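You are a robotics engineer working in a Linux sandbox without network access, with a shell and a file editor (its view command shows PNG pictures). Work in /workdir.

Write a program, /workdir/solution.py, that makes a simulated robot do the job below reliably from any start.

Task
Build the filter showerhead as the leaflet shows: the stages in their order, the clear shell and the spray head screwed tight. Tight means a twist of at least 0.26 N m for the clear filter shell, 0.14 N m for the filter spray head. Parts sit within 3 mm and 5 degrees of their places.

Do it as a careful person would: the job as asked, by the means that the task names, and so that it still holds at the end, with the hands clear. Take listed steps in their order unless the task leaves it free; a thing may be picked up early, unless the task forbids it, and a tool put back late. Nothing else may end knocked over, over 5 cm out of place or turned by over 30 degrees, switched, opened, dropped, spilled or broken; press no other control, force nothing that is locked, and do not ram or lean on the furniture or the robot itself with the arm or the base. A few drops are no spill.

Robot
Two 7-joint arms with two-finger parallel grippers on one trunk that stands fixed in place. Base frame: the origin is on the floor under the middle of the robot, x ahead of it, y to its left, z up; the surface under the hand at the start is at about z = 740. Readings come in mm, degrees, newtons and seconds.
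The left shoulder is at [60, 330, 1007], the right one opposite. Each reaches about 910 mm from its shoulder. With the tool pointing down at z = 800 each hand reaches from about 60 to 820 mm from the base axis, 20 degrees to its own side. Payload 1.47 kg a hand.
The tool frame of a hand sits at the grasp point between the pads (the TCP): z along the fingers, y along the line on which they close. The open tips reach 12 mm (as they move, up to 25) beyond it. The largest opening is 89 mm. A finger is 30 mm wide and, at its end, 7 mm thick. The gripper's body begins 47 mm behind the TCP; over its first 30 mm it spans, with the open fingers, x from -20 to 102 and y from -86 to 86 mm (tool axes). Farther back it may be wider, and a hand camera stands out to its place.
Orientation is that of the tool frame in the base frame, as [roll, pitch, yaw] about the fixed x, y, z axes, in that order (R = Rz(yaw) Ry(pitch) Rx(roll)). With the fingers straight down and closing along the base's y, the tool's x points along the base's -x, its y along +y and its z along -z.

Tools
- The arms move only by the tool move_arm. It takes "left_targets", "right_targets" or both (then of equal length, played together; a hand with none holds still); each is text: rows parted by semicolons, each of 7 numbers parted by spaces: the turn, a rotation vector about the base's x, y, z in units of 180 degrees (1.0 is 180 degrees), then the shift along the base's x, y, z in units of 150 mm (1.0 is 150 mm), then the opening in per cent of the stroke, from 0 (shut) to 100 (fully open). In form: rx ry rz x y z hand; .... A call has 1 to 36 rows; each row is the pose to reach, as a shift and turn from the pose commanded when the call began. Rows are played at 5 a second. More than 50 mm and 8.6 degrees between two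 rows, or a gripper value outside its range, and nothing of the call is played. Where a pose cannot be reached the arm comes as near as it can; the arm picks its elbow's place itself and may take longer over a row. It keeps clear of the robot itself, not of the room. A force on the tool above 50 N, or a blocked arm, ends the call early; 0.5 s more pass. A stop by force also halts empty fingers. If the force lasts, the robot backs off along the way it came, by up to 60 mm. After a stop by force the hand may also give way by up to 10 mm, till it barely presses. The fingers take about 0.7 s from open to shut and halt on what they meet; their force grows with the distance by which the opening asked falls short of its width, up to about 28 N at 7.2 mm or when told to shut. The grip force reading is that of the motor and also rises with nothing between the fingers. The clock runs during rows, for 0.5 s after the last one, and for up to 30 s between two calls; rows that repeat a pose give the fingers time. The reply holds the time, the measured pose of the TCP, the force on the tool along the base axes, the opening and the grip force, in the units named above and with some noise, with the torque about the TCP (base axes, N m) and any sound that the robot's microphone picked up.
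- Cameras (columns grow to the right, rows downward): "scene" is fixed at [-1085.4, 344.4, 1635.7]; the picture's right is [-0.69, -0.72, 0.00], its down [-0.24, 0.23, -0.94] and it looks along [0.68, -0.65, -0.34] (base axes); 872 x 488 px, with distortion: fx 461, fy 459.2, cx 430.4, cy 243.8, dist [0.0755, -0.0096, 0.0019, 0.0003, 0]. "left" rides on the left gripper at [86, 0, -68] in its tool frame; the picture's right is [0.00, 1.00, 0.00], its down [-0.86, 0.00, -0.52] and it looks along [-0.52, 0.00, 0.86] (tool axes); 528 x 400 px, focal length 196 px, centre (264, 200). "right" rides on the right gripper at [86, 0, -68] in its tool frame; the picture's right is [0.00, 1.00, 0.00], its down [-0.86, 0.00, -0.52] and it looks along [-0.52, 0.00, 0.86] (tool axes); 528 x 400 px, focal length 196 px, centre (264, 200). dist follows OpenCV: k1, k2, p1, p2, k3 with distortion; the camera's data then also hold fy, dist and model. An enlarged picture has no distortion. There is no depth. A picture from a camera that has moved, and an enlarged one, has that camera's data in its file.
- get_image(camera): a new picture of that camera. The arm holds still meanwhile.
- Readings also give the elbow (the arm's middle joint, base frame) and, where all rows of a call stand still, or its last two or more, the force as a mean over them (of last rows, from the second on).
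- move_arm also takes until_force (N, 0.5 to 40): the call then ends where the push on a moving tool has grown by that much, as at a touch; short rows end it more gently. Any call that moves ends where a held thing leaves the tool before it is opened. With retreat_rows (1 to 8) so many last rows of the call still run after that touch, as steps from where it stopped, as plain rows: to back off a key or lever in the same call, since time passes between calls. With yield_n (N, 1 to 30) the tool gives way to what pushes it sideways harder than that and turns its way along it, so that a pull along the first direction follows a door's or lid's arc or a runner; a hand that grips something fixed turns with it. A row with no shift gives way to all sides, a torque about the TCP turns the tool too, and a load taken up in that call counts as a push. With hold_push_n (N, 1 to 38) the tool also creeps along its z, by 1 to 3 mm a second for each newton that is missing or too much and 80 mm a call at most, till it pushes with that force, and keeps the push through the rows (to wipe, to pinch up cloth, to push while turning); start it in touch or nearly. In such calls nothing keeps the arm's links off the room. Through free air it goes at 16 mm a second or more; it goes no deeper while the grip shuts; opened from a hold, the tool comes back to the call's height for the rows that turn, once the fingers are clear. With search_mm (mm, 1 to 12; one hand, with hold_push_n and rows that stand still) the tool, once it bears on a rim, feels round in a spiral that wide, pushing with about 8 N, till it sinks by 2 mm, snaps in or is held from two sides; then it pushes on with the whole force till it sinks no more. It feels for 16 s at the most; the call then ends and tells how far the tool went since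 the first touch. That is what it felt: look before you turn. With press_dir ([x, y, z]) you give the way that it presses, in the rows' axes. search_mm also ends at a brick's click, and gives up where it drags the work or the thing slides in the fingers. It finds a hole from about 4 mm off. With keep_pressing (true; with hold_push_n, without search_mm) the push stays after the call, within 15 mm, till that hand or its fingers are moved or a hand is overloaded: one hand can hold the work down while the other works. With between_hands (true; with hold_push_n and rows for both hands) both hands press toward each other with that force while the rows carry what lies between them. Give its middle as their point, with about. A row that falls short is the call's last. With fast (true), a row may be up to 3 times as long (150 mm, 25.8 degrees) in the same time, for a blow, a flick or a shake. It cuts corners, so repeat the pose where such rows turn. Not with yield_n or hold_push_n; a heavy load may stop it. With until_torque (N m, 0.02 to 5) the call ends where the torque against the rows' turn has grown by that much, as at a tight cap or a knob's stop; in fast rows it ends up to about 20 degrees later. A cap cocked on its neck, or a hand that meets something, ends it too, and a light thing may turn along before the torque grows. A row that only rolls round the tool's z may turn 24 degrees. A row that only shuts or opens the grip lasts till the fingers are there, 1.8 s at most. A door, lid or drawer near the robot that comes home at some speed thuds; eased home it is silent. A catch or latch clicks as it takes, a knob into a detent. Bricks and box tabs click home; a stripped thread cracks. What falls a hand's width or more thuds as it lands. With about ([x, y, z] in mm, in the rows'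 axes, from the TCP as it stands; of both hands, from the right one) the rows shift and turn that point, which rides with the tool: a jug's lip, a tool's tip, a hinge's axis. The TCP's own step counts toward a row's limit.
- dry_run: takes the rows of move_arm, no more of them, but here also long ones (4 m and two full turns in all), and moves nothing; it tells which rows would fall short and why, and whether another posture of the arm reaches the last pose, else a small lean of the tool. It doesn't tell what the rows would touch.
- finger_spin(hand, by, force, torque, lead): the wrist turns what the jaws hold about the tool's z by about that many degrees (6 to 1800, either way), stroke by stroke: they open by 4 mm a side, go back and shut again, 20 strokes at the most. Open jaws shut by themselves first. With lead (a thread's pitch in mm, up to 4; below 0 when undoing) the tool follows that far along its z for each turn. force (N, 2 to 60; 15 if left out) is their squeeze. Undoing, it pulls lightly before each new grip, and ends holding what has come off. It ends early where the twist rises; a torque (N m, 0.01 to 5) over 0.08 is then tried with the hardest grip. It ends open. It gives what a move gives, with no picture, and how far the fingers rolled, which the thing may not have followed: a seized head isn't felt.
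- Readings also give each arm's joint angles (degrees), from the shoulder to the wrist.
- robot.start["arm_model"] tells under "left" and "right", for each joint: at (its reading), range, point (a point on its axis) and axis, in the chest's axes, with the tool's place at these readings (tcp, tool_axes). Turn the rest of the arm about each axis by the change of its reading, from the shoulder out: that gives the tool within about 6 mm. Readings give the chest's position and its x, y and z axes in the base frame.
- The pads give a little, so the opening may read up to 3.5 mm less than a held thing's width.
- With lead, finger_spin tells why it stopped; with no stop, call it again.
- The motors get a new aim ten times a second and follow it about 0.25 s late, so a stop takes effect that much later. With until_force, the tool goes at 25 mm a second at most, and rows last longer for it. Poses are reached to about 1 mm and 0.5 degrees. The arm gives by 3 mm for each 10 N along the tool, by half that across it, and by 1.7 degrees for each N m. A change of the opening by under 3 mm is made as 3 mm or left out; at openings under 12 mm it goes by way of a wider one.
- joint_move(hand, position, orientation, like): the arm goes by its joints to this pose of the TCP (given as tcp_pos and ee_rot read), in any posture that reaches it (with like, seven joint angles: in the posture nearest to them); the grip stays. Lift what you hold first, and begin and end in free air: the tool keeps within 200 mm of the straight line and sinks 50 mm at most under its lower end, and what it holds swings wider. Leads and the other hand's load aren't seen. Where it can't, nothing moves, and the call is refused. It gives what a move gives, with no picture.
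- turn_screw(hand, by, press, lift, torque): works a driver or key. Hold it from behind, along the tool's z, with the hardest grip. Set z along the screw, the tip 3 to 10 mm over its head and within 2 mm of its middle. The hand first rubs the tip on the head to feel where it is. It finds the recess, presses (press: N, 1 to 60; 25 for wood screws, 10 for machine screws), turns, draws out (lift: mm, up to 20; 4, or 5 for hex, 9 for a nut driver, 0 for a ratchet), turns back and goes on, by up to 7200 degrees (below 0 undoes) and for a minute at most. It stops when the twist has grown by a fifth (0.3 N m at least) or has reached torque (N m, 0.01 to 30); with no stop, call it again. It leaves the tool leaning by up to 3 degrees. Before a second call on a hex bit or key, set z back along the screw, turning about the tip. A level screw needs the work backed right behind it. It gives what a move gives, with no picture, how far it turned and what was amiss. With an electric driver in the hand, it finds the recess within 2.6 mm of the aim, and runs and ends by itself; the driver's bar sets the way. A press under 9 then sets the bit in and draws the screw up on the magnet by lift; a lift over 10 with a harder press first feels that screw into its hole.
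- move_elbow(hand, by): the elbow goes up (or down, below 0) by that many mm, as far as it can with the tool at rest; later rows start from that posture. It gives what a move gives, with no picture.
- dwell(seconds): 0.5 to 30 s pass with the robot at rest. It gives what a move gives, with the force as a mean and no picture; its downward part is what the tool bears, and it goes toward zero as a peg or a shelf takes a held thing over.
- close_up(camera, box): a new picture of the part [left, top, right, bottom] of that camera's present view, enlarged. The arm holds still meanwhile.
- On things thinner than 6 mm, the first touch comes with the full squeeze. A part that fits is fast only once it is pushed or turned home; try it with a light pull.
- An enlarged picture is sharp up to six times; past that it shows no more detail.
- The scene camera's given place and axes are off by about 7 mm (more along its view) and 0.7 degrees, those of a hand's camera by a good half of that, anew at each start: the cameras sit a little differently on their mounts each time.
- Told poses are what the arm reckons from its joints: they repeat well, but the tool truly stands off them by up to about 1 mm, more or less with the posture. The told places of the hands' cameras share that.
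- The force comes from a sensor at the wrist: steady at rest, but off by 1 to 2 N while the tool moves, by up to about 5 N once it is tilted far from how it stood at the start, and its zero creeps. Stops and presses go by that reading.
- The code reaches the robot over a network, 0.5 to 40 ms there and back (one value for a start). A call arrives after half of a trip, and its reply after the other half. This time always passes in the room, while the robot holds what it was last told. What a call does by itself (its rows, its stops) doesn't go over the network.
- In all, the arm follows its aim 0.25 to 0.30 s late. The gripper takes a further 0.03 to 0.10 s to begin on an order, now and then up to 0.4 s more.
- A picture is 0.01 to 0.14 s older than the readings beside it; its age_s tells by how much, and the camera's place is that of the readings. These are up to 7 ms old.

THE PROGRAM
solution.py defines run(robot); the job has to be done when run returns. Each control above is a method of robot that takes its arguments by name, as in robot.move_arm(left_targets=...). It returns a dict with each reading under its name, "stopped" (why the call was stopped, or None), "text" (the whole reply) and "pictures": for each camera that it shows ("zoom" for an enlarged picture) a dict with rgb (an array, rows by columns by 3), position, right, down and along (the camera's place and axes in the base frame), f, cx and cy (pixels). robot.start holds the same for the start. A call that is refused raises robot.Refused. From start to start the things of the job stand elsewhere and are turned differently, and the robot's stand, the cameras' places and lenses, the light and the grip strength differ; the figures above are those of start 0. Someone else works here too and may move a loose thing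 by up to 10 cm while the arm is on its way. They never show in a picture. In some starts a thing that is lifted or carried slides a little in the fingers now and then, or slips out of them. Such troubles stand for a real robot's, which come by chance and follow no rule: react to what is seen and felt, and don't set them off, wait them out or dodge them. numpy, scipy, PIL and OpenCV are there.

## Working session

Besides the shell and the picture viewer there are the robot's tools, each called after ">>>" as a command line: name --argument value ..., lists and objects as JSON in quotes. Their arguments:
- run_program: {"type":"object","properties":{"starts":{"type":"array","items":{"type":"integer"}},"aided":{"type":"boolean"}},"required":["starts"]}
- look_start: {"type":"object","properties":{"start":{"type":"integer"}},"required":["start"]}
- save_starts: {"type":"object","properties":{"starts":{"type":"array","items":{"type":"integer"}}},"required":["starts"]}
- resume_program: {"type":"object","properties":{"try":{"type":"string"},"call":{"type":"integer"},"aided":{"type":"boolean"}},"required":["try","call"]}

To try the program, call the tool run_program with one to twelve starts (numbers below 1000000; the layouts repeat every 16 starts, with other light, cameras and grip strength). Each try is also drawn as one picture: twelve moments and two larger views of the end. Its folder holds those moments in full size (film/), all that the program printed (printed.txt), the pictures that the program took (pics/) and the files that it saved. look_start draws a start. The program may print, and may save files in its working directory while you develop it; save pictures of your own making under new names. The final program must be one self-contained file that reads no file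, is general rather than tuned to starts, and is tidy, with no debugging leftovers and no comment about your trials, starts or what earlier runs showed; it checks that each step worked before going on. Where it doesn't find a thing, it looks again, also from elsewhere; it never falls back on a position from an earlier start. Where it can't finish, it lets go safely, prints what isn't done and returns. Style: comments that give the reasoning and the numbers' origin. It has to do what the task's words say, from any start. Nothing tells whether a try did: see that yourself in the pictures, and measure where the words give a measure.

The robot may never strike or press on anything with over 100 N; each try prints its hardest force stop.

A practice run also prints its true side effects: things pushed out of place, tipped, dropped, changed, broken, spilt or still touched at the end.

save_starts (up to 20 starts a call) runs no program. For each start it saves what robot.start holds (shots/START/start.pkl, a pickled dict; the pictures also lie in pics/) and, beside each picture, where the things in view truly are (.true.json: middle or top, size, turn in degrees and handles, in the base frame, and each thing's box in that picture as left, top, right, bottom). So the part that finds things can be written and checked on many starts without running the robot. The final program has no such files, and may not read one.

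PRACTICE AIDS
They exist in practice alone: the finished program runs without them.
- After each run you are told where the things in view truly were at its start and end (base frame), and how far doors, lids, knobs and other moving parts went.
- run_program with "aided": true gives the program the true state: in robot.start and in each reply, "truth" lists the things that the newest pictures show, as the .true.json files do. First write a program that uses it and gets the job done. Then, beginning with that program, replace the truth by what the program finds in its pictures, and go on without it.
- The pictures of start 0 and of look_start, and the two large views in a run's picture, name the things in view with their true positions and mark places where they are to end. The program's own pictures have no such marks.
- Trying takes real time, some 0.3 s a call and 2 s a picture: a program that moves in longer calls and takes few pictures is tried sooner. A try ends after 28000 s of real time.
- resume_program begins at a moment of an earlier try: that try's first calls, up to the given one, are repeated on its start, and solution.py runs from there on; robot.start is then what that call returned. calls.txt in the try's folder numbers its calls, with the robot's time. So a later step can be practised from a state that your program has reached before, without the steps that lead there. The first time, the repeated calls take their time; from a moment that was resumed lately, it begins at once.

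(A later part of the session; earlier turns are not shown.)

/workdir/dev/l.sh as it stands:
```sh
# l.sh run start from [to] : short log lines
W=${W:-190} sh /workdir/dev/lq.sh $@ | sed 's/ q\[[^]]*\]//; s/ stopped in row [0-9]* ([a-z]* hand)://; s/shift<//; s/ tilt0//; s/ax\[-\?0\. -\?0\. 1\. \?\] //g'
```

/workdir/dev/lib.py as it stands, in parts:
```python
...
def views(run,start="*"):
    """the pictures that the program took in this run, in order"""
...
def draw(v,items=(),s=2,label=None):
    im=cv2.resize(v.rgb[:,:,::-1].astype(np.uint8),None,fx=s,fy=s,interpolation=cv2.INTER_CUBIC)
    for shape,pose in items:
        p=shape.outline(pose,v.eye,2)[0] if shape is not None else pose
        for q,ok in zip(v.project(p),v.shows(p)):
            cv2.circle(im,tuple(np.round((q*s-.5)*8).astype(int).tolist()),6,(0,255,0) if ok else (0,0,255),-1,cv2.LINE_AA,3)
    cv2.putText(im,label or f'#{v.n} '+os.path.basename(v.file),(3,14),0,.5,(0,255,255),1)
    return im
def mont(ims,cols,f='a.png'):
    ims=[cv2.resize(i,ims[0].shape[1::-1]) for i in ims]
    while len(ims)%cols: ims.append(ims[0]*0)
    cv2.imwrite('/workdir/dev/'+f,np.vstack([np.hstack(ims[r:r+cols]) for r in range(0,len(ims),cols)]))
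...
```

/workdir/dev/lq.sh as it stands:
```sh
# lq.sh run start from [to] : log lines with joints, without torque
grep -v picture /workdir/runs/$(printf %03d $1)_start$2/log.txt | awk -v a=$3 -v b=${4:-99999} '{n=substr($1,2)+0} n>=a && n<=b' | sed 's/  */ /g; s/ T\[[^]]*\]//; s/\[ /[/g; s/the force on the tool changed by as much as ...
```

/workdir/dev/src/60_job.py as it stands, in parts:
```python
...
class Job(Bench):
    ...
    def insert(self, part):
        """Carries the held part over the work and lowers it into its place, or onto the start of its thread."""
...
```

>>> resume_program --try "054_start75" --call 158 --aided true

```text
start 75: the program ran to its end; ended at 462 s after 76 calls; force stops 0; side effects: none; picture: runs/059_start75/film.png
truly, at the start (base frame, mm): shower filter base middle [294.0, -84.0, 809.0], turned -26.0 degrees; filter housing seal middle [359.0, 84.0, 757.0], turned -90.0 degrees; steel filter screen middle [359.0, 175.0, 758.0], turned -90.0 degrees; cotton filter stage middle [512.0, -214.0, 755.0], turned 38.0 degrees; copper filter stage middle [503.0, 284.0, 747.0], turned -125.0 degrees; carbon filter stage middle [287.0, 75.0, 755.0], turned 104.0 degrees; mineral filter stage middle [475.0, 104.0, 755.0], turned 76.0 degrees; steel filter screen middle [359.0, -255.0, 758.0], turned -90.0 degrees; flow restrictor middle [325.0, -24.0, 757.0], turned -178.0 degrees; clear filter shell middle [546.0, -24.0, 776.0], turned 90.0 degrees; filter spray head middle [573.0, 65.0, 780.0], turned -178.0 degrees; brown work board middle [444.0, -40.0, 752.0], turned -90.0 degrees; shower filter leaflet middle [751.0, 8.0, 873.0], turned -91.0 degrees
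truly, at the end (base frame, mm): shower filter base middle [469.0, -40.0, 809.0], turned -30.0 degrees; filter housing seal middle [470.0, -40.0, 781.0], turned -10.0 degrees; steel filter screen middle [359.0, 175.0, 758.0], turned -90.0 degrees; cotton filter stage middle [512.0, -214.0, 755.0], turned 38.0 degrees; copper filter stage middle [503.0, 284.0, 747.0], turned -125.0 degrees; carbon filter stage middle [287.0, 75.0, 755.0], turned 104.0 degrees; mineral filter stage middle [475.0, 104.0, 755.0], turned 76.0 degrees; steel filter screen middle [359.0, -255.0, 758.0], turned -90.0 degrees; flow restrictor middle [325.0, -24.0, 757.0], turned -178.0 degrees; clear filter shell middle [364.0, -160.0, 776.0], turned 154.0 degrees; filter spray head middle [573.0, 65.0, 780.0], turned -178.0 degrees; brown work board middle [444.0, -40.0, 752.0], turned -90.0 degrees; shower filter leaflet middle [751.0, 8.0, 873.0], turned -91.0 degrees
234 calls 4 pictures 228 s, cpu 5
```

```bash
cd /workdir/dev && sh l.sh 59 75 164 290 | grep -E 'STACK|PUSHED|PRINT|PRESS' | cut -c1-150; cat x4.py
```

```text
#177 PUSHED 0 aim 7.8 left 13.6 [0.3 -0. -14.1] 45.9
#182 PUSHED 1 aim 9.1 left 9.3 [0.4 0. -9.3] 45.9
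#189 PUSHED 0 aim 3.3 left 11.2 [0.1 0.5 -12.3] 46.5
#197 PUSHED 1 aim 6.7 left 6.4 [0.4 0. -6.4] 42.3
#208 PUSHED 0 aim -1.1 left 1.5 [0.8 0.1 -1.7] 44.7
#218 PUSHED 1 aim -14 left 0.7 [2.8 -0.8 -0.7] 44.1
#227 PUSHED 0 aim -14 left 1.6 [0.2 0.8 -1.6] 45.3
#231 STACK seal [0.92 0.32 1.54] [470.3 -39.2 778.5] ax[-0.06 0.01 1. ] q0.45 ERR[0.1 0.8 -0.4] true tilt 1 yaw -10.0
#234 STACK seal [0.19 0.43 0.16] [469.5 -39.1 777.1] ax[-0. 0.02 1. ] q1.00 ERR[-0.5 1. -1.8] true tilt 1 yaw -10.0
#234 PRINT The seal is in its place.
def _build(self):
    arm = self.use(self.arms[1]); p = np.array([504., -272, 755])
    for w in (40, 100, 160, 220, 280):
        if self.vantage(p[None], [viewpoint(p, tool(-w, 15), 200)]): arm.look(p, 20)
    raise SystemError
Job.build = _build
```

```bash
cd /workdir/dev && sh l.sh 59 75 163 178 | grep -v LOCATE| cut -c1-130; cat > /tmp/a.py <<'E'
import sys; sys.path.insert(0,'.')
from lib import *
V=[v for v in views(56,75) if v.info['why']=='press'][:3]+[v for v in views(59,75)][:2]
mont([cv2.resize(draw(v,s=1)[40:360,104:424] if i<3 else draw(v,s=1)[70:290,154:374],(480,480)) for i,v in enumerate(V) if i!=2],4)
E
python /tmp/a.py
```

```text
#163 STACK seal [-0.92 -0.93 12.29] [469.4 -39.5 789.2] ax[0.14 0.03 0.99] q1.00 ERR[-1.4 0.6 -0.7] true tilt 3 yaw -12.0
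#163 PRESS right [0, 180]
#164 follow<travel<press r t329 p[511. -38.7 891.5] w180 F[-0.1 0.1 0.1] op45.9 g0.1
#165 follow<travel<press r t331 p[511.9 -40.3 822.2] w180 F[-0.3 0.1 0.1] op45.9 g0.0
#166 settle<press r t332 p[511.4 -39.3 822.4] w180 F[-0.1 0. -0.4] op45.9 g0.0
#167 lower<press r t334 p[511.5 -39.4 809.5] w180 F[-0.2 0. -0.3] op45.9 g0.2
#168 press r t336 p[501.9 -39.1 810. ] w180 F[0.8 0.8 0.3] op45.9 g0.3
#169 press r t337 p[505.6 -39.5 809.6] w180 F[0.2 0.3 -0.2] op45.9 g0.1
#170 press r t338 p[505.9 -39.5 823.6] w180 F[0.1 0.2 -0.1] op45.9 g0.1
#171 follow<settle<press r t339 p[497.4 -39.4 821.6] w180 F[-0.2 0.1 -0.3] op45.9 g0.0
#172 follow<press r t343 p[448.1 -20.8 822.1] w42 F[0.1 0.3 0. ] op45.9 g0.2
#173 follow<press r t345 p[441.1 -40. 821.3] w-0 F[0.1 0.1 0.2] op45.9 g0.1
#174 settle<press r t347 p[441.6 -39.7 821.7] w-0 F[-0.2 0.2 0. ] op45.9 g0.0
#175 settle<press r t348 p[441.3 -39.6 822.4] w-0 F[-0.1 0.1 0. ] op45.9 g0.0
#176 lower<press r t350 p[441.8 -39.2 817.9] w-0 F[-3.6 -2.9 12.4] op47.1 g2.9
#177 lower<press r t351 p[441. -39.5 818.4] w-0 F[0.3 -0.4 1.1] op45.9 g0.1
#177 PUSHED 0 aim 7.8 left 13.6 [0.3 -0. -14.1] 45.9
#178 grip<press r t352 p[441.3 -39.3 817.6] w-0 F[-0.2 0.3 -0.1] op54.0 g0.1
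```

View /workdir/dev/a.png

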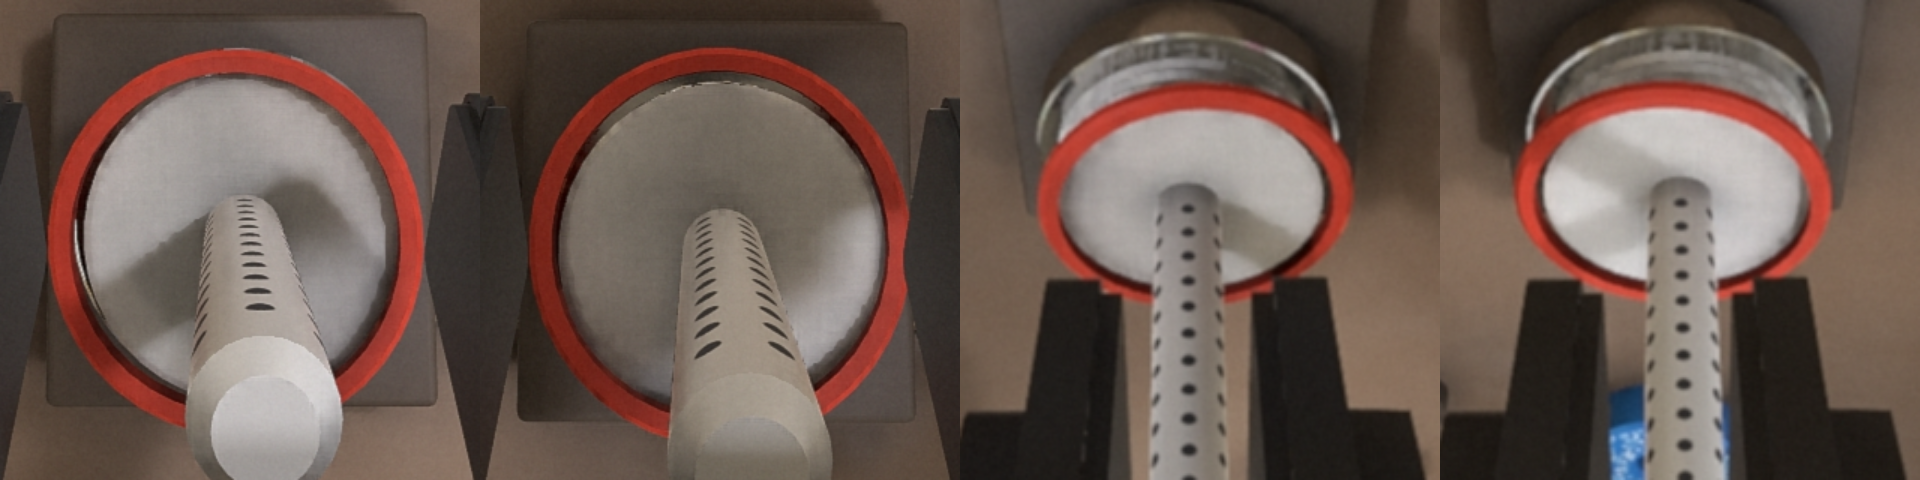

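```bash
cd /workdir; wc -l dev/src/*; ls dev; ls | head -30
```

```text
   132 dev/src/10_head.py
   332 dev/src/20_view.py
   252 dev/src/30_arm.py
    80 dev/src/35_parts.py
   230 dev/src/40_table.py
   150 dev/src/50_plan.py
   265 dev/src/55_bench.py
   322 dev/src/60_job.py
    75 dev/src/90_dev.py
  1838 total
_all.py
_res.py
a.png
attrs.py
b.png
build.sh
cams.py
ed.py
exp.sh
exp1.py
exp10.py
exp11.py
exp12.py
exp13.py
exp14.py
exp2.py
exp3.py
exp4.py
exp5.py
exp6.py
exp7.py
exp8.py
exp9.py
expc.py
fit0.py
frames.pkl
l.sh
lg.sh
lib.py
lib0.py
lq.sh
m_left.png
m_right.png
m_scene.png
mo.py
mont.py
mounts.pkl
o1
o2
resume.py
src
src_054
src_exp
starts.pkl
t1.py
t10.py
t11.py
t12.py
t13.py
t14.py
t15.py
t16.py
t17.py
t18.py
t19.py
t2.py
t20.py
t21.py
t22.py
t23.py
t24.py
t25.py
t26.py
t27.py
t28.py
t29.py
t3.py
t30.py
t31.py
t32.py
t4.py
t5.py
t6.py
t7.py
t8.py
t9.py
tr.sh
util.py
x0.py
x1.py
x2.py
x3.py
x4.py
x5.py
__pycache__
dev
pics
runs
shots
solution.py
start0
```

```bash
cd /workdir/dev; cat src/10_head.py src/20_view.py
```

```text
import collections
import copy
import functools
import itertools

import cv2
import numpy as np
from scipy.ndimage import gaussian_filter1d
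from scipy.optimize import least_squares
from scipy.spatial.transform import Rotation

AHEAD, LEFT, UP = np.eye(3)


class Failure(Exception):
    """A step can't be completed."""


# ------------------------------------------------------------------ geometry

def norm(v):
    return np.linalg.norm(v, axis=-1)


def unit(v):
    return v / np.maximum(norm(v), 1e-12)[..., None]


def level(degrees):
    """The level unit vector at this angle from the base's x."""
    t = np.radians(degrees)
    return np.stack([np.cos(t), np.sin(t), 0 * t], -1)


def bearing(v):
    return np.degrees(np.arctan2(v[1], v[0]))


def wrap(angle, period=360.0):
    return (angle + period / 2) % period - period / 2


def turn(vector):
    """The matrix of a rotation vector in degrees."""
    return Rotation.from_rotvec(vector, degrees=True).as_matrix()


def turn_of(matrix):
    return Rotation.from_matrix(matrix).as_rotvec(degrees=True)


def angle(a, b):
    return np.degrees(np.arctan2(norm(np.cross(a, b)), a @ b))


def slant(hand):
    """How far the fingers are from pointing straight down."""
    return angle(hand.axes[:, 2], -UP)


def swing(a, b):
    """The smallest rotation, as a vector, that takes direction a to a nearby direction b."""
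    return unit(np.cross(a, b)) * angle(a, b)


def basis(axis, across=None):
    """Axes with z along axis and y toward across; if that is left out, y is level."""
    if across is None:
        across = LEFT if abs(axis[2]) > 0.995 else np.cross(UP, axis)
    x = unit(np.cross(across, axis))
    return np.array([x, np.cross(axis, x), axis]).T


def tool(heading, lean=0.0):
    """The tool's axes with the fingers down and the camera looking along heading.
    A positive lean swings the fingers forward, which lowers the camera."""
    return turn(UP * heading) @ turn([0, -lean, 0]) @ np.diag([-1.0, 1.0, -1.0])


def attitudes(tilt, step):
    """The axes that have this tilt from upright, step degrees apart."""
    return [turn(level(way) * tilt) @ UP for way in range(0, 360, step if tilt % 180 else 360)]


def grid(span, step, u=AHEAD, v=LEFT):
    """Shifts up to span along the directions u and v."""
    k = np.arange(-int(span / step), int(span / step) + 1) * step
    return (k[:, None, None] * u + k[None, :, None] * v).reshape(-1, 3)


class Pose:
    """Where a round part is: the middle of its lower end, and its axis."""

    def __init__(self, foot, axis=UP, quality=0.0):
        self.foot, self.axis, self.quality = np.array(foot, float), unit(np.array(axis, float)), quality

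    def at(self, height):
        return self.foot + self.axis * height

    def shifted(self, by):
        return Pose(self.foot + by, self.axis, self.quality)

    def turned(self, rotation, about):
        return Pose(about + turn(rotation) @ (self.foot - about), turn(rotation) @ self.axis, self.quality)

    def __repr__(self):  #DEV
        return f"{np.round(self.foot, 1)} ax{np.round(self.axis, 3)} q{self.quality:.2f}"  #DEV


class Frame:
    """A place and axes: those of a hand's tool, of the board or of the leaflet."""

    def __init__(self, origin, axes):
        self.origin, self.axes = np.array(origin, float), axes

    def shifted(self, by):
        return Frame(self.origin + by, self.axes)

    def turned(self, rotation, about):
        return Frame(about + turn(rotation) @ (self.origin - about), turn(rotation) @ self.axes)

    def world(self, thing):
        """Points or a pose, from this frame to the base frame."""
        if isinstance(thing, Pose):
            return Pose(self.world(thing.foot), self.axes @ thing.axis, thing.quality)
        return self.origin + thing @ self.axes.T

    def local(self, thing):
        """Points or a pose, from the base frame to this one."""
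        return Frame(-self.origin @ self.axes, self.axes.T).world(thing)


# -------------------------------------------------------------------- shapes

class Shape:
    """A turned part. profile: (radius, height) corners, anticlockwise round its half section.
    creases: corners that show as a line even where they aren't on the silhouette.
    blind: corners (with the side that follows each) that don't show reliably."""

    def __init__(self, profile, creases=(), blind=()):
        self.profile, self.creases, self.blind = np.array(profile, float), creases, blind
        self.radius, self.height = self.profile.max(0)
        section = np.zeros((1300, 320), np.uint8)  # 0.1 mm cells, from 2 mm under the foot
        cv2.fillPoly(section, [np.round(self.profile * 10 + [0, 20]).astype(np.int32)], 1)
        self.section = cv2.erode(section, np.ones((3, 3)))
        self.clouds = {}

    def cloud(self, pose, step=3.0):
        """Points on the surface, at most step apart."""
        if step not in self.clouds:
            rings = np.concatenate([np.linspace(a, b, int(norm(b - a) / step) + 1, endpoint=False)
                                    for a, b in zip(self.profile, np.roll(self.profile, -1, 0))])
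            self.clouds[step] = np.concatenate([
                level(np.linspace(0, 360, int(2 * np.pi * r / step) + 1, endpoint=False)) * r + UP * z
                for r, z in rings if r > 0])
        return Frame(pose.foot, basis(pose.axis)).world(self.clouds[step])

    def hides(self, pose, points, eye):
        """Which of the points lie behind this part's material, seen from eye."""
        rays, size = unit(eye - points), np.hypot(self.radius, self.height / 2)
        entry = np.maximum(((pose.at(self.height / 2) - points) * rays).sum(1) - size, 0)
        steps = entry[:, None] + np.r_[np.arange(0.5, 10, 0.5), np.arange(10, 2 * size, 2.5)]
        q = points[:, None] + rays[:, None] * steps[..., None] - pose.foot
        z = q @ pose.axis
        r = np.sqrt(np.maximum((q * q).sum(-1) - z * z, 0))
        return self.section[np.clip(z * 10 + 20.5, 0, 1299).astype(int),
                            np.minimum(r * 10 + 0.5, 319).astype(int)].any(1)

    def outline(self, pose, eye, step=1.2):
        """Points and tangents of the edges seen from eye."""
        eye_z = (eye - pose.foot) @ pose.axis
        toward = eye - pose.at(eye_z)
        sides = np.roll(self.profile, -1, 0) - self.profile
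        normals = unit(sides[:, ::-1] * [1, -1])
        # A side faces the eye at the azimuth t where a cos t + b > 0.
        a = normals[:, 0] * norm(toward)
        b = normals[:, 1] * (eye_z - self.profile[:, 1]) - normals[:, 0] * self.profile[:, 0]
        rows = []  # radius, height, azimuth, then the tangent: outward, around, along
        for i, (r, z) in enumerate(self.profile):
            if i in self.blind:
                continue
            t = np.linspace(0, 2 * np.pi, int(2 * np.pi * r / step), endpoint=False)
            before, after = (a[j] * np.cos(t) + b[j] > 0 for j in (i - 1, i))
            convex = sides[i - 1, 0] * sides[i, 1] > sides[i - 1, 1] * sides[i, 0]
            shows = ((before != after) & convex) | (before & after & (i in self.creases))
            rows += [(r, z, azimuth, 0, 1, 0) for azimuth in t[shows]]
            if abs(b[i]) < abs(a[i]):
                count = int(norm(sides[i]) / step)
                rows += [(*(self.profile[i] + sides[i] * (k + 0.5) / count), way * np.arccos(-b[i] / a[i]),
                          sides[i, 0], 0, sides[i, 1]) for way in (1, -1) for k in range(count)]
        r, z, t, outward, around, along = np.array(rows).T[..., None]
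        radial = np.cos(t) * unit(toward) + np.sin(t) * np.cross(pose.axis, unit(toward))
        points = pose.foot + radial * r + pose.axis * z
        tangents = unit(radial * outward + np.cross(pose.axis, radial) * around + pose.axis * along)
        seen = ~self.hides(pose, points, eye)
        return points[seen], tangents[seen]


class Stack:
    """Parts on one axis, to be fitted as one shape. It stands on the base's foot."""

    def __init__(self, parts):
        self.parts = parts
        self.radius = max(part.shape.radius for part in parts)
        self.height = max(part.seat + part.shape.height for part in parts)

    def outline(self, pose, eye, step):
        """As a Shape's, less what the parts hide of each other."""
        placed = [(part.shape, Pose(pose.at(part.seat), pose.axis)) for part in self.parts]
        points, tangents = (np.concatenate(column) for column in zip(*(shape.outline(at, eye, step) for shape, at in placed)))
        seen = ~np.any([shape.hides(at, points, eye) for shape, at in placed], 0)
        return points[seen], tangents[seen]


# The kit's dimensions, measured on the parts in calibrated close-ups.
BASE = Shape([(0, 0), (13, 0), (13, 16), (26, 16), (29, 19.5), (29, 30), (24.9, 30), (24.9, 43.2), (24, 44),
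              (6, 44), (6, 119), (4, 122), (0, 122)], creases=(11,), blind=(1, 2))
SEAL = Shape([(25.8, 0), (28, 0), (28.9, 1), (29, 3), (28.3, 4), (25.3, 4.2)], creases=(5,))
SCREEN = Shape([(7.4, 0), (21.8, 0), (22.35, 0.5), (22.35, 3.4), (21.8, 4), (7.4, 4), (6.4, 2)], creases=(5,), blind=(0, 6))
STAGE = Shape([(7.8, 0), (21.7, 0), (22.5, 1), (22.5, 13), (21.7, 14), (7.8, 14), (6.4, 12.2), (6.4, 1.8)],
              creases=(5, 6))
SHELL = Shape([(0, 0), (26, 0), (29.5, 0), (29.5, 16), (27, 20), (27, 88), (23.5, 94.5), (10.4, 97), (10.4, 111),
               (0, 111)])
RESTRICTOR = Shape([(0, 0), (6, 0), (6.75, 1), (6.8, 17), (6, 18), (0, 18)])
HEAD = Shape([(0, 0), (15, 0), (15, 23), (10, 27), (10, 30), (14, 39), (29, 52.7), (29, 62.8), (27.5, 65), (26, 65),
              (0, 65)], creases=(9,))

# What has a colour of its own on the parts whose chrome mirrors the board.
BASE_BOSS = Shape([(0, 38), (24.9, 38), (24.9, 44), (0, 44)])
HEAD_FACE = Shape([(0, 64), (26, 64), (26, 65), (0, 65)])

SOCKET_FLATS = 27.6  # across the flats of the hexagonal socket in the board's block


# ------------------------------------------------------------------ pictures

SURE = 0.5  # the quality from which a fit counts: true fits reach 0.7 to 0.9, false ones about 0.3


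def disc(radius):
    return cv2.getStructuringElement(cv2.MORPH_ELLIPSE, (2 * int(radius) + 1,) * 2)


def tint(colours):
    """Logarithms of red over green, of blue over green and of the brightness. Light and camera
    only add to these, so they drop out of the difference between two things in one picture."""
    logs = np.log(colours + 8)
    return np.stack([logs[..., 0] - logs[..., 1], logs[..., 2] - logs[..., 1], logs.mean(-1)], -1)


class View:
    """A picture of a hand's camera, with the camera's place corrected by the calibration."""

    def __init__(self, picture, arm):
        self.rgb = picture["rgb"].astype(np.float32)
        self.focal, self.middle = picture["f"], np.array([picture["cx"], picture["cy"]])
        self.told = Frame(picture["position"] - arm.offset,
                          np.array([picture["right"], picture["down"], picture["along"]]).T)
        self.hand, self.opening = arm.hand, arm.opening
        self.remount(arm.mount_error)

    def remount(self, error):
        """error: the camera's shift and turn on its mount, in its own axes."""
        self.eye, self.axes = self.told.world(error[:3]), self.told.axes @ turn(error[3:])

    def project(self, points):
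        q = (points - self.eye) @ self.axes
        return self.middle + self.focal * q[..., :2] / np.maximum(q[..., 2:], 1)

    def grain(self, point):
        """The millimetres that one pixel covers at the point."""
        return (point - self.eye) @ self.axes[:, 2] / self.focal

    def pixels(self, places, reach=0):
        """Interpolated colours at an array of (column, row); given a reach, the lightest within so many pixels."""
        q = (places - 0.5).astype(np.float32).reshape(-1, places.shape[-2], 2)
        rgb = cv2.dilate(self.rgb, disc(reach)) if reach else self.rgb
        return cv2.remap(rgb, q, None, cv2.INTER_LINEAR, borderMode=cv2.BORDER_REPLICATE).reshape(*places.shape[:-1], 3)

    def colours(self, points, reach=0):
        return self.pixels(self.project(points), reach)

    def on_level(self, place, height):
        """The point at this height that shows at a place in the picture."""
        ray = self.axes @ np.r_[(place - self.middle) / self.focal, 1]
        return self.eye + ray * (height - self.eye[2]) / min(ray[2], -0.05)

    def covers(self, points):
        places = self.project(points)
        return ((places > 4) & (places < np.array(self.rgb.shape[1::-1]) - 4)).all(-1)

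    def silhouette(self, shape, pose, keep=None):
        """1 in the pixels that the part would fill, 0 in the others. keep picks the points of it that count."""
        points = shape.cloud(pose, 1.5)
        columns, rows = self.project(points[self.covers(points) & (keep(points) if keep else True)]).astype(int).T
        mask = np.zeros(self.rgb.shape[:2], np.uint8)
        mask[rows, columns] = 1
        return cv2.morphologyEx(mask, cv2.MORPH_CLOSE, disc(1 + 1.5 / self.grain(pose.foot)))

    def shows(self, points):
        """Which points are inside the picture and not behind the camera's own hand."""
        return self.covers(points) & ~behind_hand(self.hand, self.opening, self.eye, points)

    def contrast(self, points, across):
        """0 to 1: how clearly the colour changes between points - across and points + across.
        Dividing by the root of the brightness evens out the sensor's grain."""
        a, b = self.colours(points + across), self.colours(points - across)
        step = norm(a - b) / np.sqrt((a + b).mean(-1) / 2 + 10)
        return step / (step + 1.5)

    def edges(self, points, tangents, reach):
        """Seeks the edge within reach (mm) of each point of an outline. Returns the directions
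        across the outline, how far along them the edge lies, and a weight for its clearness."""
        across = unit(np.cross(tangents, points - self.eye))
        places = self.project(points)
        along = unit(self.project(points + tangents * 0.01) - places)
        normal = along[:, ::-1] * [-1, 1]
        scale = ((self.project(points + across * 0.01) - places) * normal).sum(1) * 100
        width = int(np.ceil(reach * np.median(abs(scale)))) + 3
        k = np.arange(-width, width + 1)
        line = places[:, None] + normal[:, None] * k[:, None]
        colours = sum(self.pixels(line + along[:, None] * j) for j in range(-2, 3)) / 5
        slope = norm(gaussian_filter1d(colours, 1.0, axis=1, order=1))
        clear = slope / np.sqrt(gaussian_filter1d(colours.mean(2), 3, axis=1) + 10)
        peak = np.pad((slope[:, 1:-1] >= slope[:, :-2]) & (slope[:, 1:-1] > slope[:, 2:]), ((0, 0), (1, 1)))
        merit = peak * clear / (clear + 0.5) * np.exp(-(k / scale[:, None] / reach) ** 2)
        i, j = np.arange(len(points)), np.clip(merit.argmax(1), 1, 2 * width - 1)
        a, b, c = slope[i, j - 1], slope[i, j], slope[i, j + 1]
        found = merit.max(1) > 0
        offsets = found * (k[j] + 0.5 * (a - c) / np.minimum(a - 2 * b + c, -1e-6)) / scale
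        return across, offsets, found * clear[i, j] ** 2 / (clear[i, j] ** 2 + 0.25 ** 2)


def clearest(poses):
    return max(poses, key=lambda pose: pose.quality)


def search(shape, view, poses, shifts, blur=0.8, keep=None):
    """Each pose at that of the shifts where its outline shows most clearly, the clearest first."""
    found = []
    for pose in poses:
        points, tangents = shape.outline(pose, view.eye, shape.radius / 10)
        used = view.shows(points) & (keep(points) if keep else True)
        if used.sum() > 10:
            across = unit(np.cross(tangents, points - view.eye))[used] * blur
            places = points[used] + shifts[:, None]
            # Speckles differ in all directions, an edge only across itself.
            merit = (view.contrast(places, across) - 0.5 * view.contrast(places, tangents[used] * blur)).mean(1)
            found.append(Pose(pose.foot + shifts[merit.argmax()], pose.axis, merit.max()))
    return sorted(found, key=lambda pose: -pose.quality)


def fit(shape, view, pose, slack, tilt, keep=None):
    """Moves the pose till the part's outline lies on the picture's edges. slack (mm along the
    base's axes) and tilt (degrees) say how far off the given pose may be; keep picks the points
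    of the outline to use. The result's quality is the share of the outline that lies on an edge."""
    start, middle, grain = pose, shape.height / 2, view.grain(pose.foot)
    stiffness = 1 / np.r_[slack, [tilt] * 3]
    for reach in np.maximum([2.0, 1.4, 1.0, 0.7, 0.5, 0.5], 2.5 * grain):
        points, tangents = shape.outline(pose, view.eye, min(1.2, shape.radius / 12))
        used = view.shows(points) & (keep(points) if keep else True)
        if used.sum() < 20:
            return Pose(pose.foot, pose.axis)
        across, offsets, weights = view.edges(points[used], tangents[used], reach)
        slopes = np.c_[across, np.radians(np.cross(points[used] - pose.at(middle), across))]
        moved = np.r_[pose.at(middle) - start.at(middle), swing(start.axis, pose.axis)]
        change = np.zeros(6)
        for _ in range(5):  # Cauchy weights: edges of shadows and neighbours lose their pull
            w = weights / (1 + ((offsets - slopes @ change) / (reach / 4)) ** 2) / 0.6 ** 2
            change = np.linalg.solve(slopes.T * w @ slopes + np.diag(stiffness ** 2),
                                     slopes.T * w @ offsets - stiffness ** 2 * moved)
        axis = turn(change[3:]) @ pose.axis
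        on_edge = abs(offsets - slopes @ change) < max(0.25, 0.8 * grain)
        pose = Pose(pose.at(middle) + change[:3] - axis * middle, axis, (weights * on_edge).mean())
    return pose


def find_frame(views, outline, guess, span, swivel, steps):
    """Where a big thing stands, within span (mm) and swivel (degrees) of the guess; None if it doesn't show.
    outline: points of its edge in its own frame, the directions to the edge's lighter side, the colour channel
    in which that side is lighter, and the share of it that has to show. steps: those of the search, coarse to fine."""
    points, normals, channel, share = outline
    for step in steps:
        shifts, best = grid(span, step), None
        turns = int(np.ceil(np.radians(swivel) * norm(points).max() / step))
        for yaw in np.linspace(-swivel, swivel, 2 * turns + 1):
            frame, rise, seen = guess.turned(UP * yaw, guess.origin), [], []
            for view in views:
                light, dark = (frame.world(points + normals * by) + shifts[:, None] for by in (2, -max(step, 2)))
                reach = 0.7 * step / view.grain(guess.origin)  # a thin light line mustn't fall between two steps
                seen.append(view.covers(light))
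                rise.append(np.log((view.colours(light, reach) + 8) / (view.colours(dark) + 8))[..., channel])
            rise, seen = np.hstack(rise), np.hstack(seen)
            merit = (np.tanh(2 * rise) * seen).sum(1)
            i = merit.argmax()
            if best is None or merit[i] > best[0]:
                best = merit[i], frame.shifted(shifts[i]), rise[i][seen[i]]
        guess, span, swivel = best[1], 1.6 * step, 2 * swivel / turns
    log('   frame', guess.origin, round(bearing(guess.axes[:, 0]), 2), len(best[2]), (best[2] > 0.15).mean().round(2))  #DEV
    return guess if (best[2] > 0.15).sum() > share * max(len(best[2]), len(points)) else None


def rectangle(middle, u, v, half_u, half_v):
    """Points along a rectangle's sides, short of the corners, and their outward normals."""
    t = np.linspace(-0.9, 0.9, 16)[:, None]
    sides = [(way * a * half_a + t * b * half_b, way * a + 0 * t) for way in (1, -1)
             for a, b, half_a, half_b in ((u, v, half_u, half_v), (v, u, half_v, half_u))]
    points, normals = (np.concatenate(column) for column in zip(*sides))
    return middle + points, normals


def hexagon(yaw, flats, count=10):
    """Points along a level hexagon's sides (a corner lies at yaw), and their outward normals."""
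    normals = np.repeat(level(yaw + 30 + 60 * np.arange(6)), count, 0)
    along = np.tile(np.linspace(-0.23, 0.23, count) * flats, 6)[:, None]
    return normals * flats / 2 + np.cross(UP, normals) * along, normals


def find_socket(view, guess, yaw, span):
    """The middle of the empty socket's rim, sought within span of guess; None where it doesn't show.
    Its size in the picture tells how far away it is."""
    points, normals = hexagon(yaw, SOCKET_FLATS, 6)
    places = guess + grid(span, 0.6)
    outside, inside = (np.log(view.colours(places[:, None] + points + normals * way).mean(2) + 10)
                       for way in (0.9, -0.9))
    middle, flats = places[np.clip(outside - inside, -0.2, 0.2).mean(1).argmax()], SOCKET_FLATS
    for reach in np.maximum([1.2, 0.8, 0.5], 2 * view.grain(middle)):
        points, normals = hexagon(yaw, flats)
        across, offsets, weights = view.edges(middle + points, np.cross(UP, normals), reach)
        slopes = np.c_[across[:, :2], np.radians(np.cross(points, across)[:, 2]), (across * normals).sum(1) / 2]
        change = np.zeros(4)
        for _ in range(5):
            w = weights / (1 + ((offsets - slopes @ change) / (reach / 5)) ** 2)
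            change = np.linalg.solve(slopes.T * w @ slopes + 1e-3 * np.eye(4), slopes.T * w @ offsets)
        middle, yaw, flats = middle + [*change[:2], 0], yaw + change[2], flats + change[3]
    on_edge = (abs(offsets - slopes @ change) < reach / 3) & (weights > 0.3) & view.shows(middle + points)
    return view.eye + (middle - view.eye) * SOCKET_FLATS / flats if on_edge.mean() > 0.7 else None


def trace_seal(sights, seat):
    """The pose of the seal round the base. sights: views, each with its red pixels and with how far off it shows the base.
    Each tells how high the red band runs on the side that faces it; it takes two for a full quality."""
    heights, rows = np.arange(-5, 24, 0.25), [np.zeros(4)]
    for view, red, drift in sights:
        for spoke in level(bearing(view.eye - seat.foot) + np.arange(-50, 51, 10)) * 27.1:
            points = seat.at(heights[:, None] + 2) + spoke + drift
            band = view.shows(points).all() and red[tuple(view.project(points).astype(int).T[::-1])]
            if np.sum(band) > 8:
                rows.append([*spoke[:2], 1, heights @ band / band.sum()])
    *slope, height = np.linalg.lstsq(np.array(rows)[:, :3], np.array(rows)[:, 3], rcond=None)[0]
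    drift = sum(sight[2] for sight in sights) / max(len(sights), 1)
    return Pose(seat.at(height) + drift * np.array([1, 1, 0]), UP - [*slope, 0], (len(rows) - 3) / 20)


def find_flat(view, base):
    """The direction that a flat of the base's hexagonal foot faces. The flange hides the foot,
    but the six rows of holes in the tube stand over its flats."""
    directions = level(90 + np.arange(-48, 48, 0.5)) @ basis(base.axis, view.eye - base.foot).T
    points = base.at(np.arange(50, 108, 0.25)[:, None])[:, None] + directions * 6
    brightness = tint(view.colours(points))[view.covers(points).all(1), :, 2]
    holes = np.maximum(gaussian_filter1d(brightness, 10, axis=0) - brightness, 0).mean(0)
    return directions[30:-30][gaussian_filter1d(holes, 14)[30:-30].argmax()]
```

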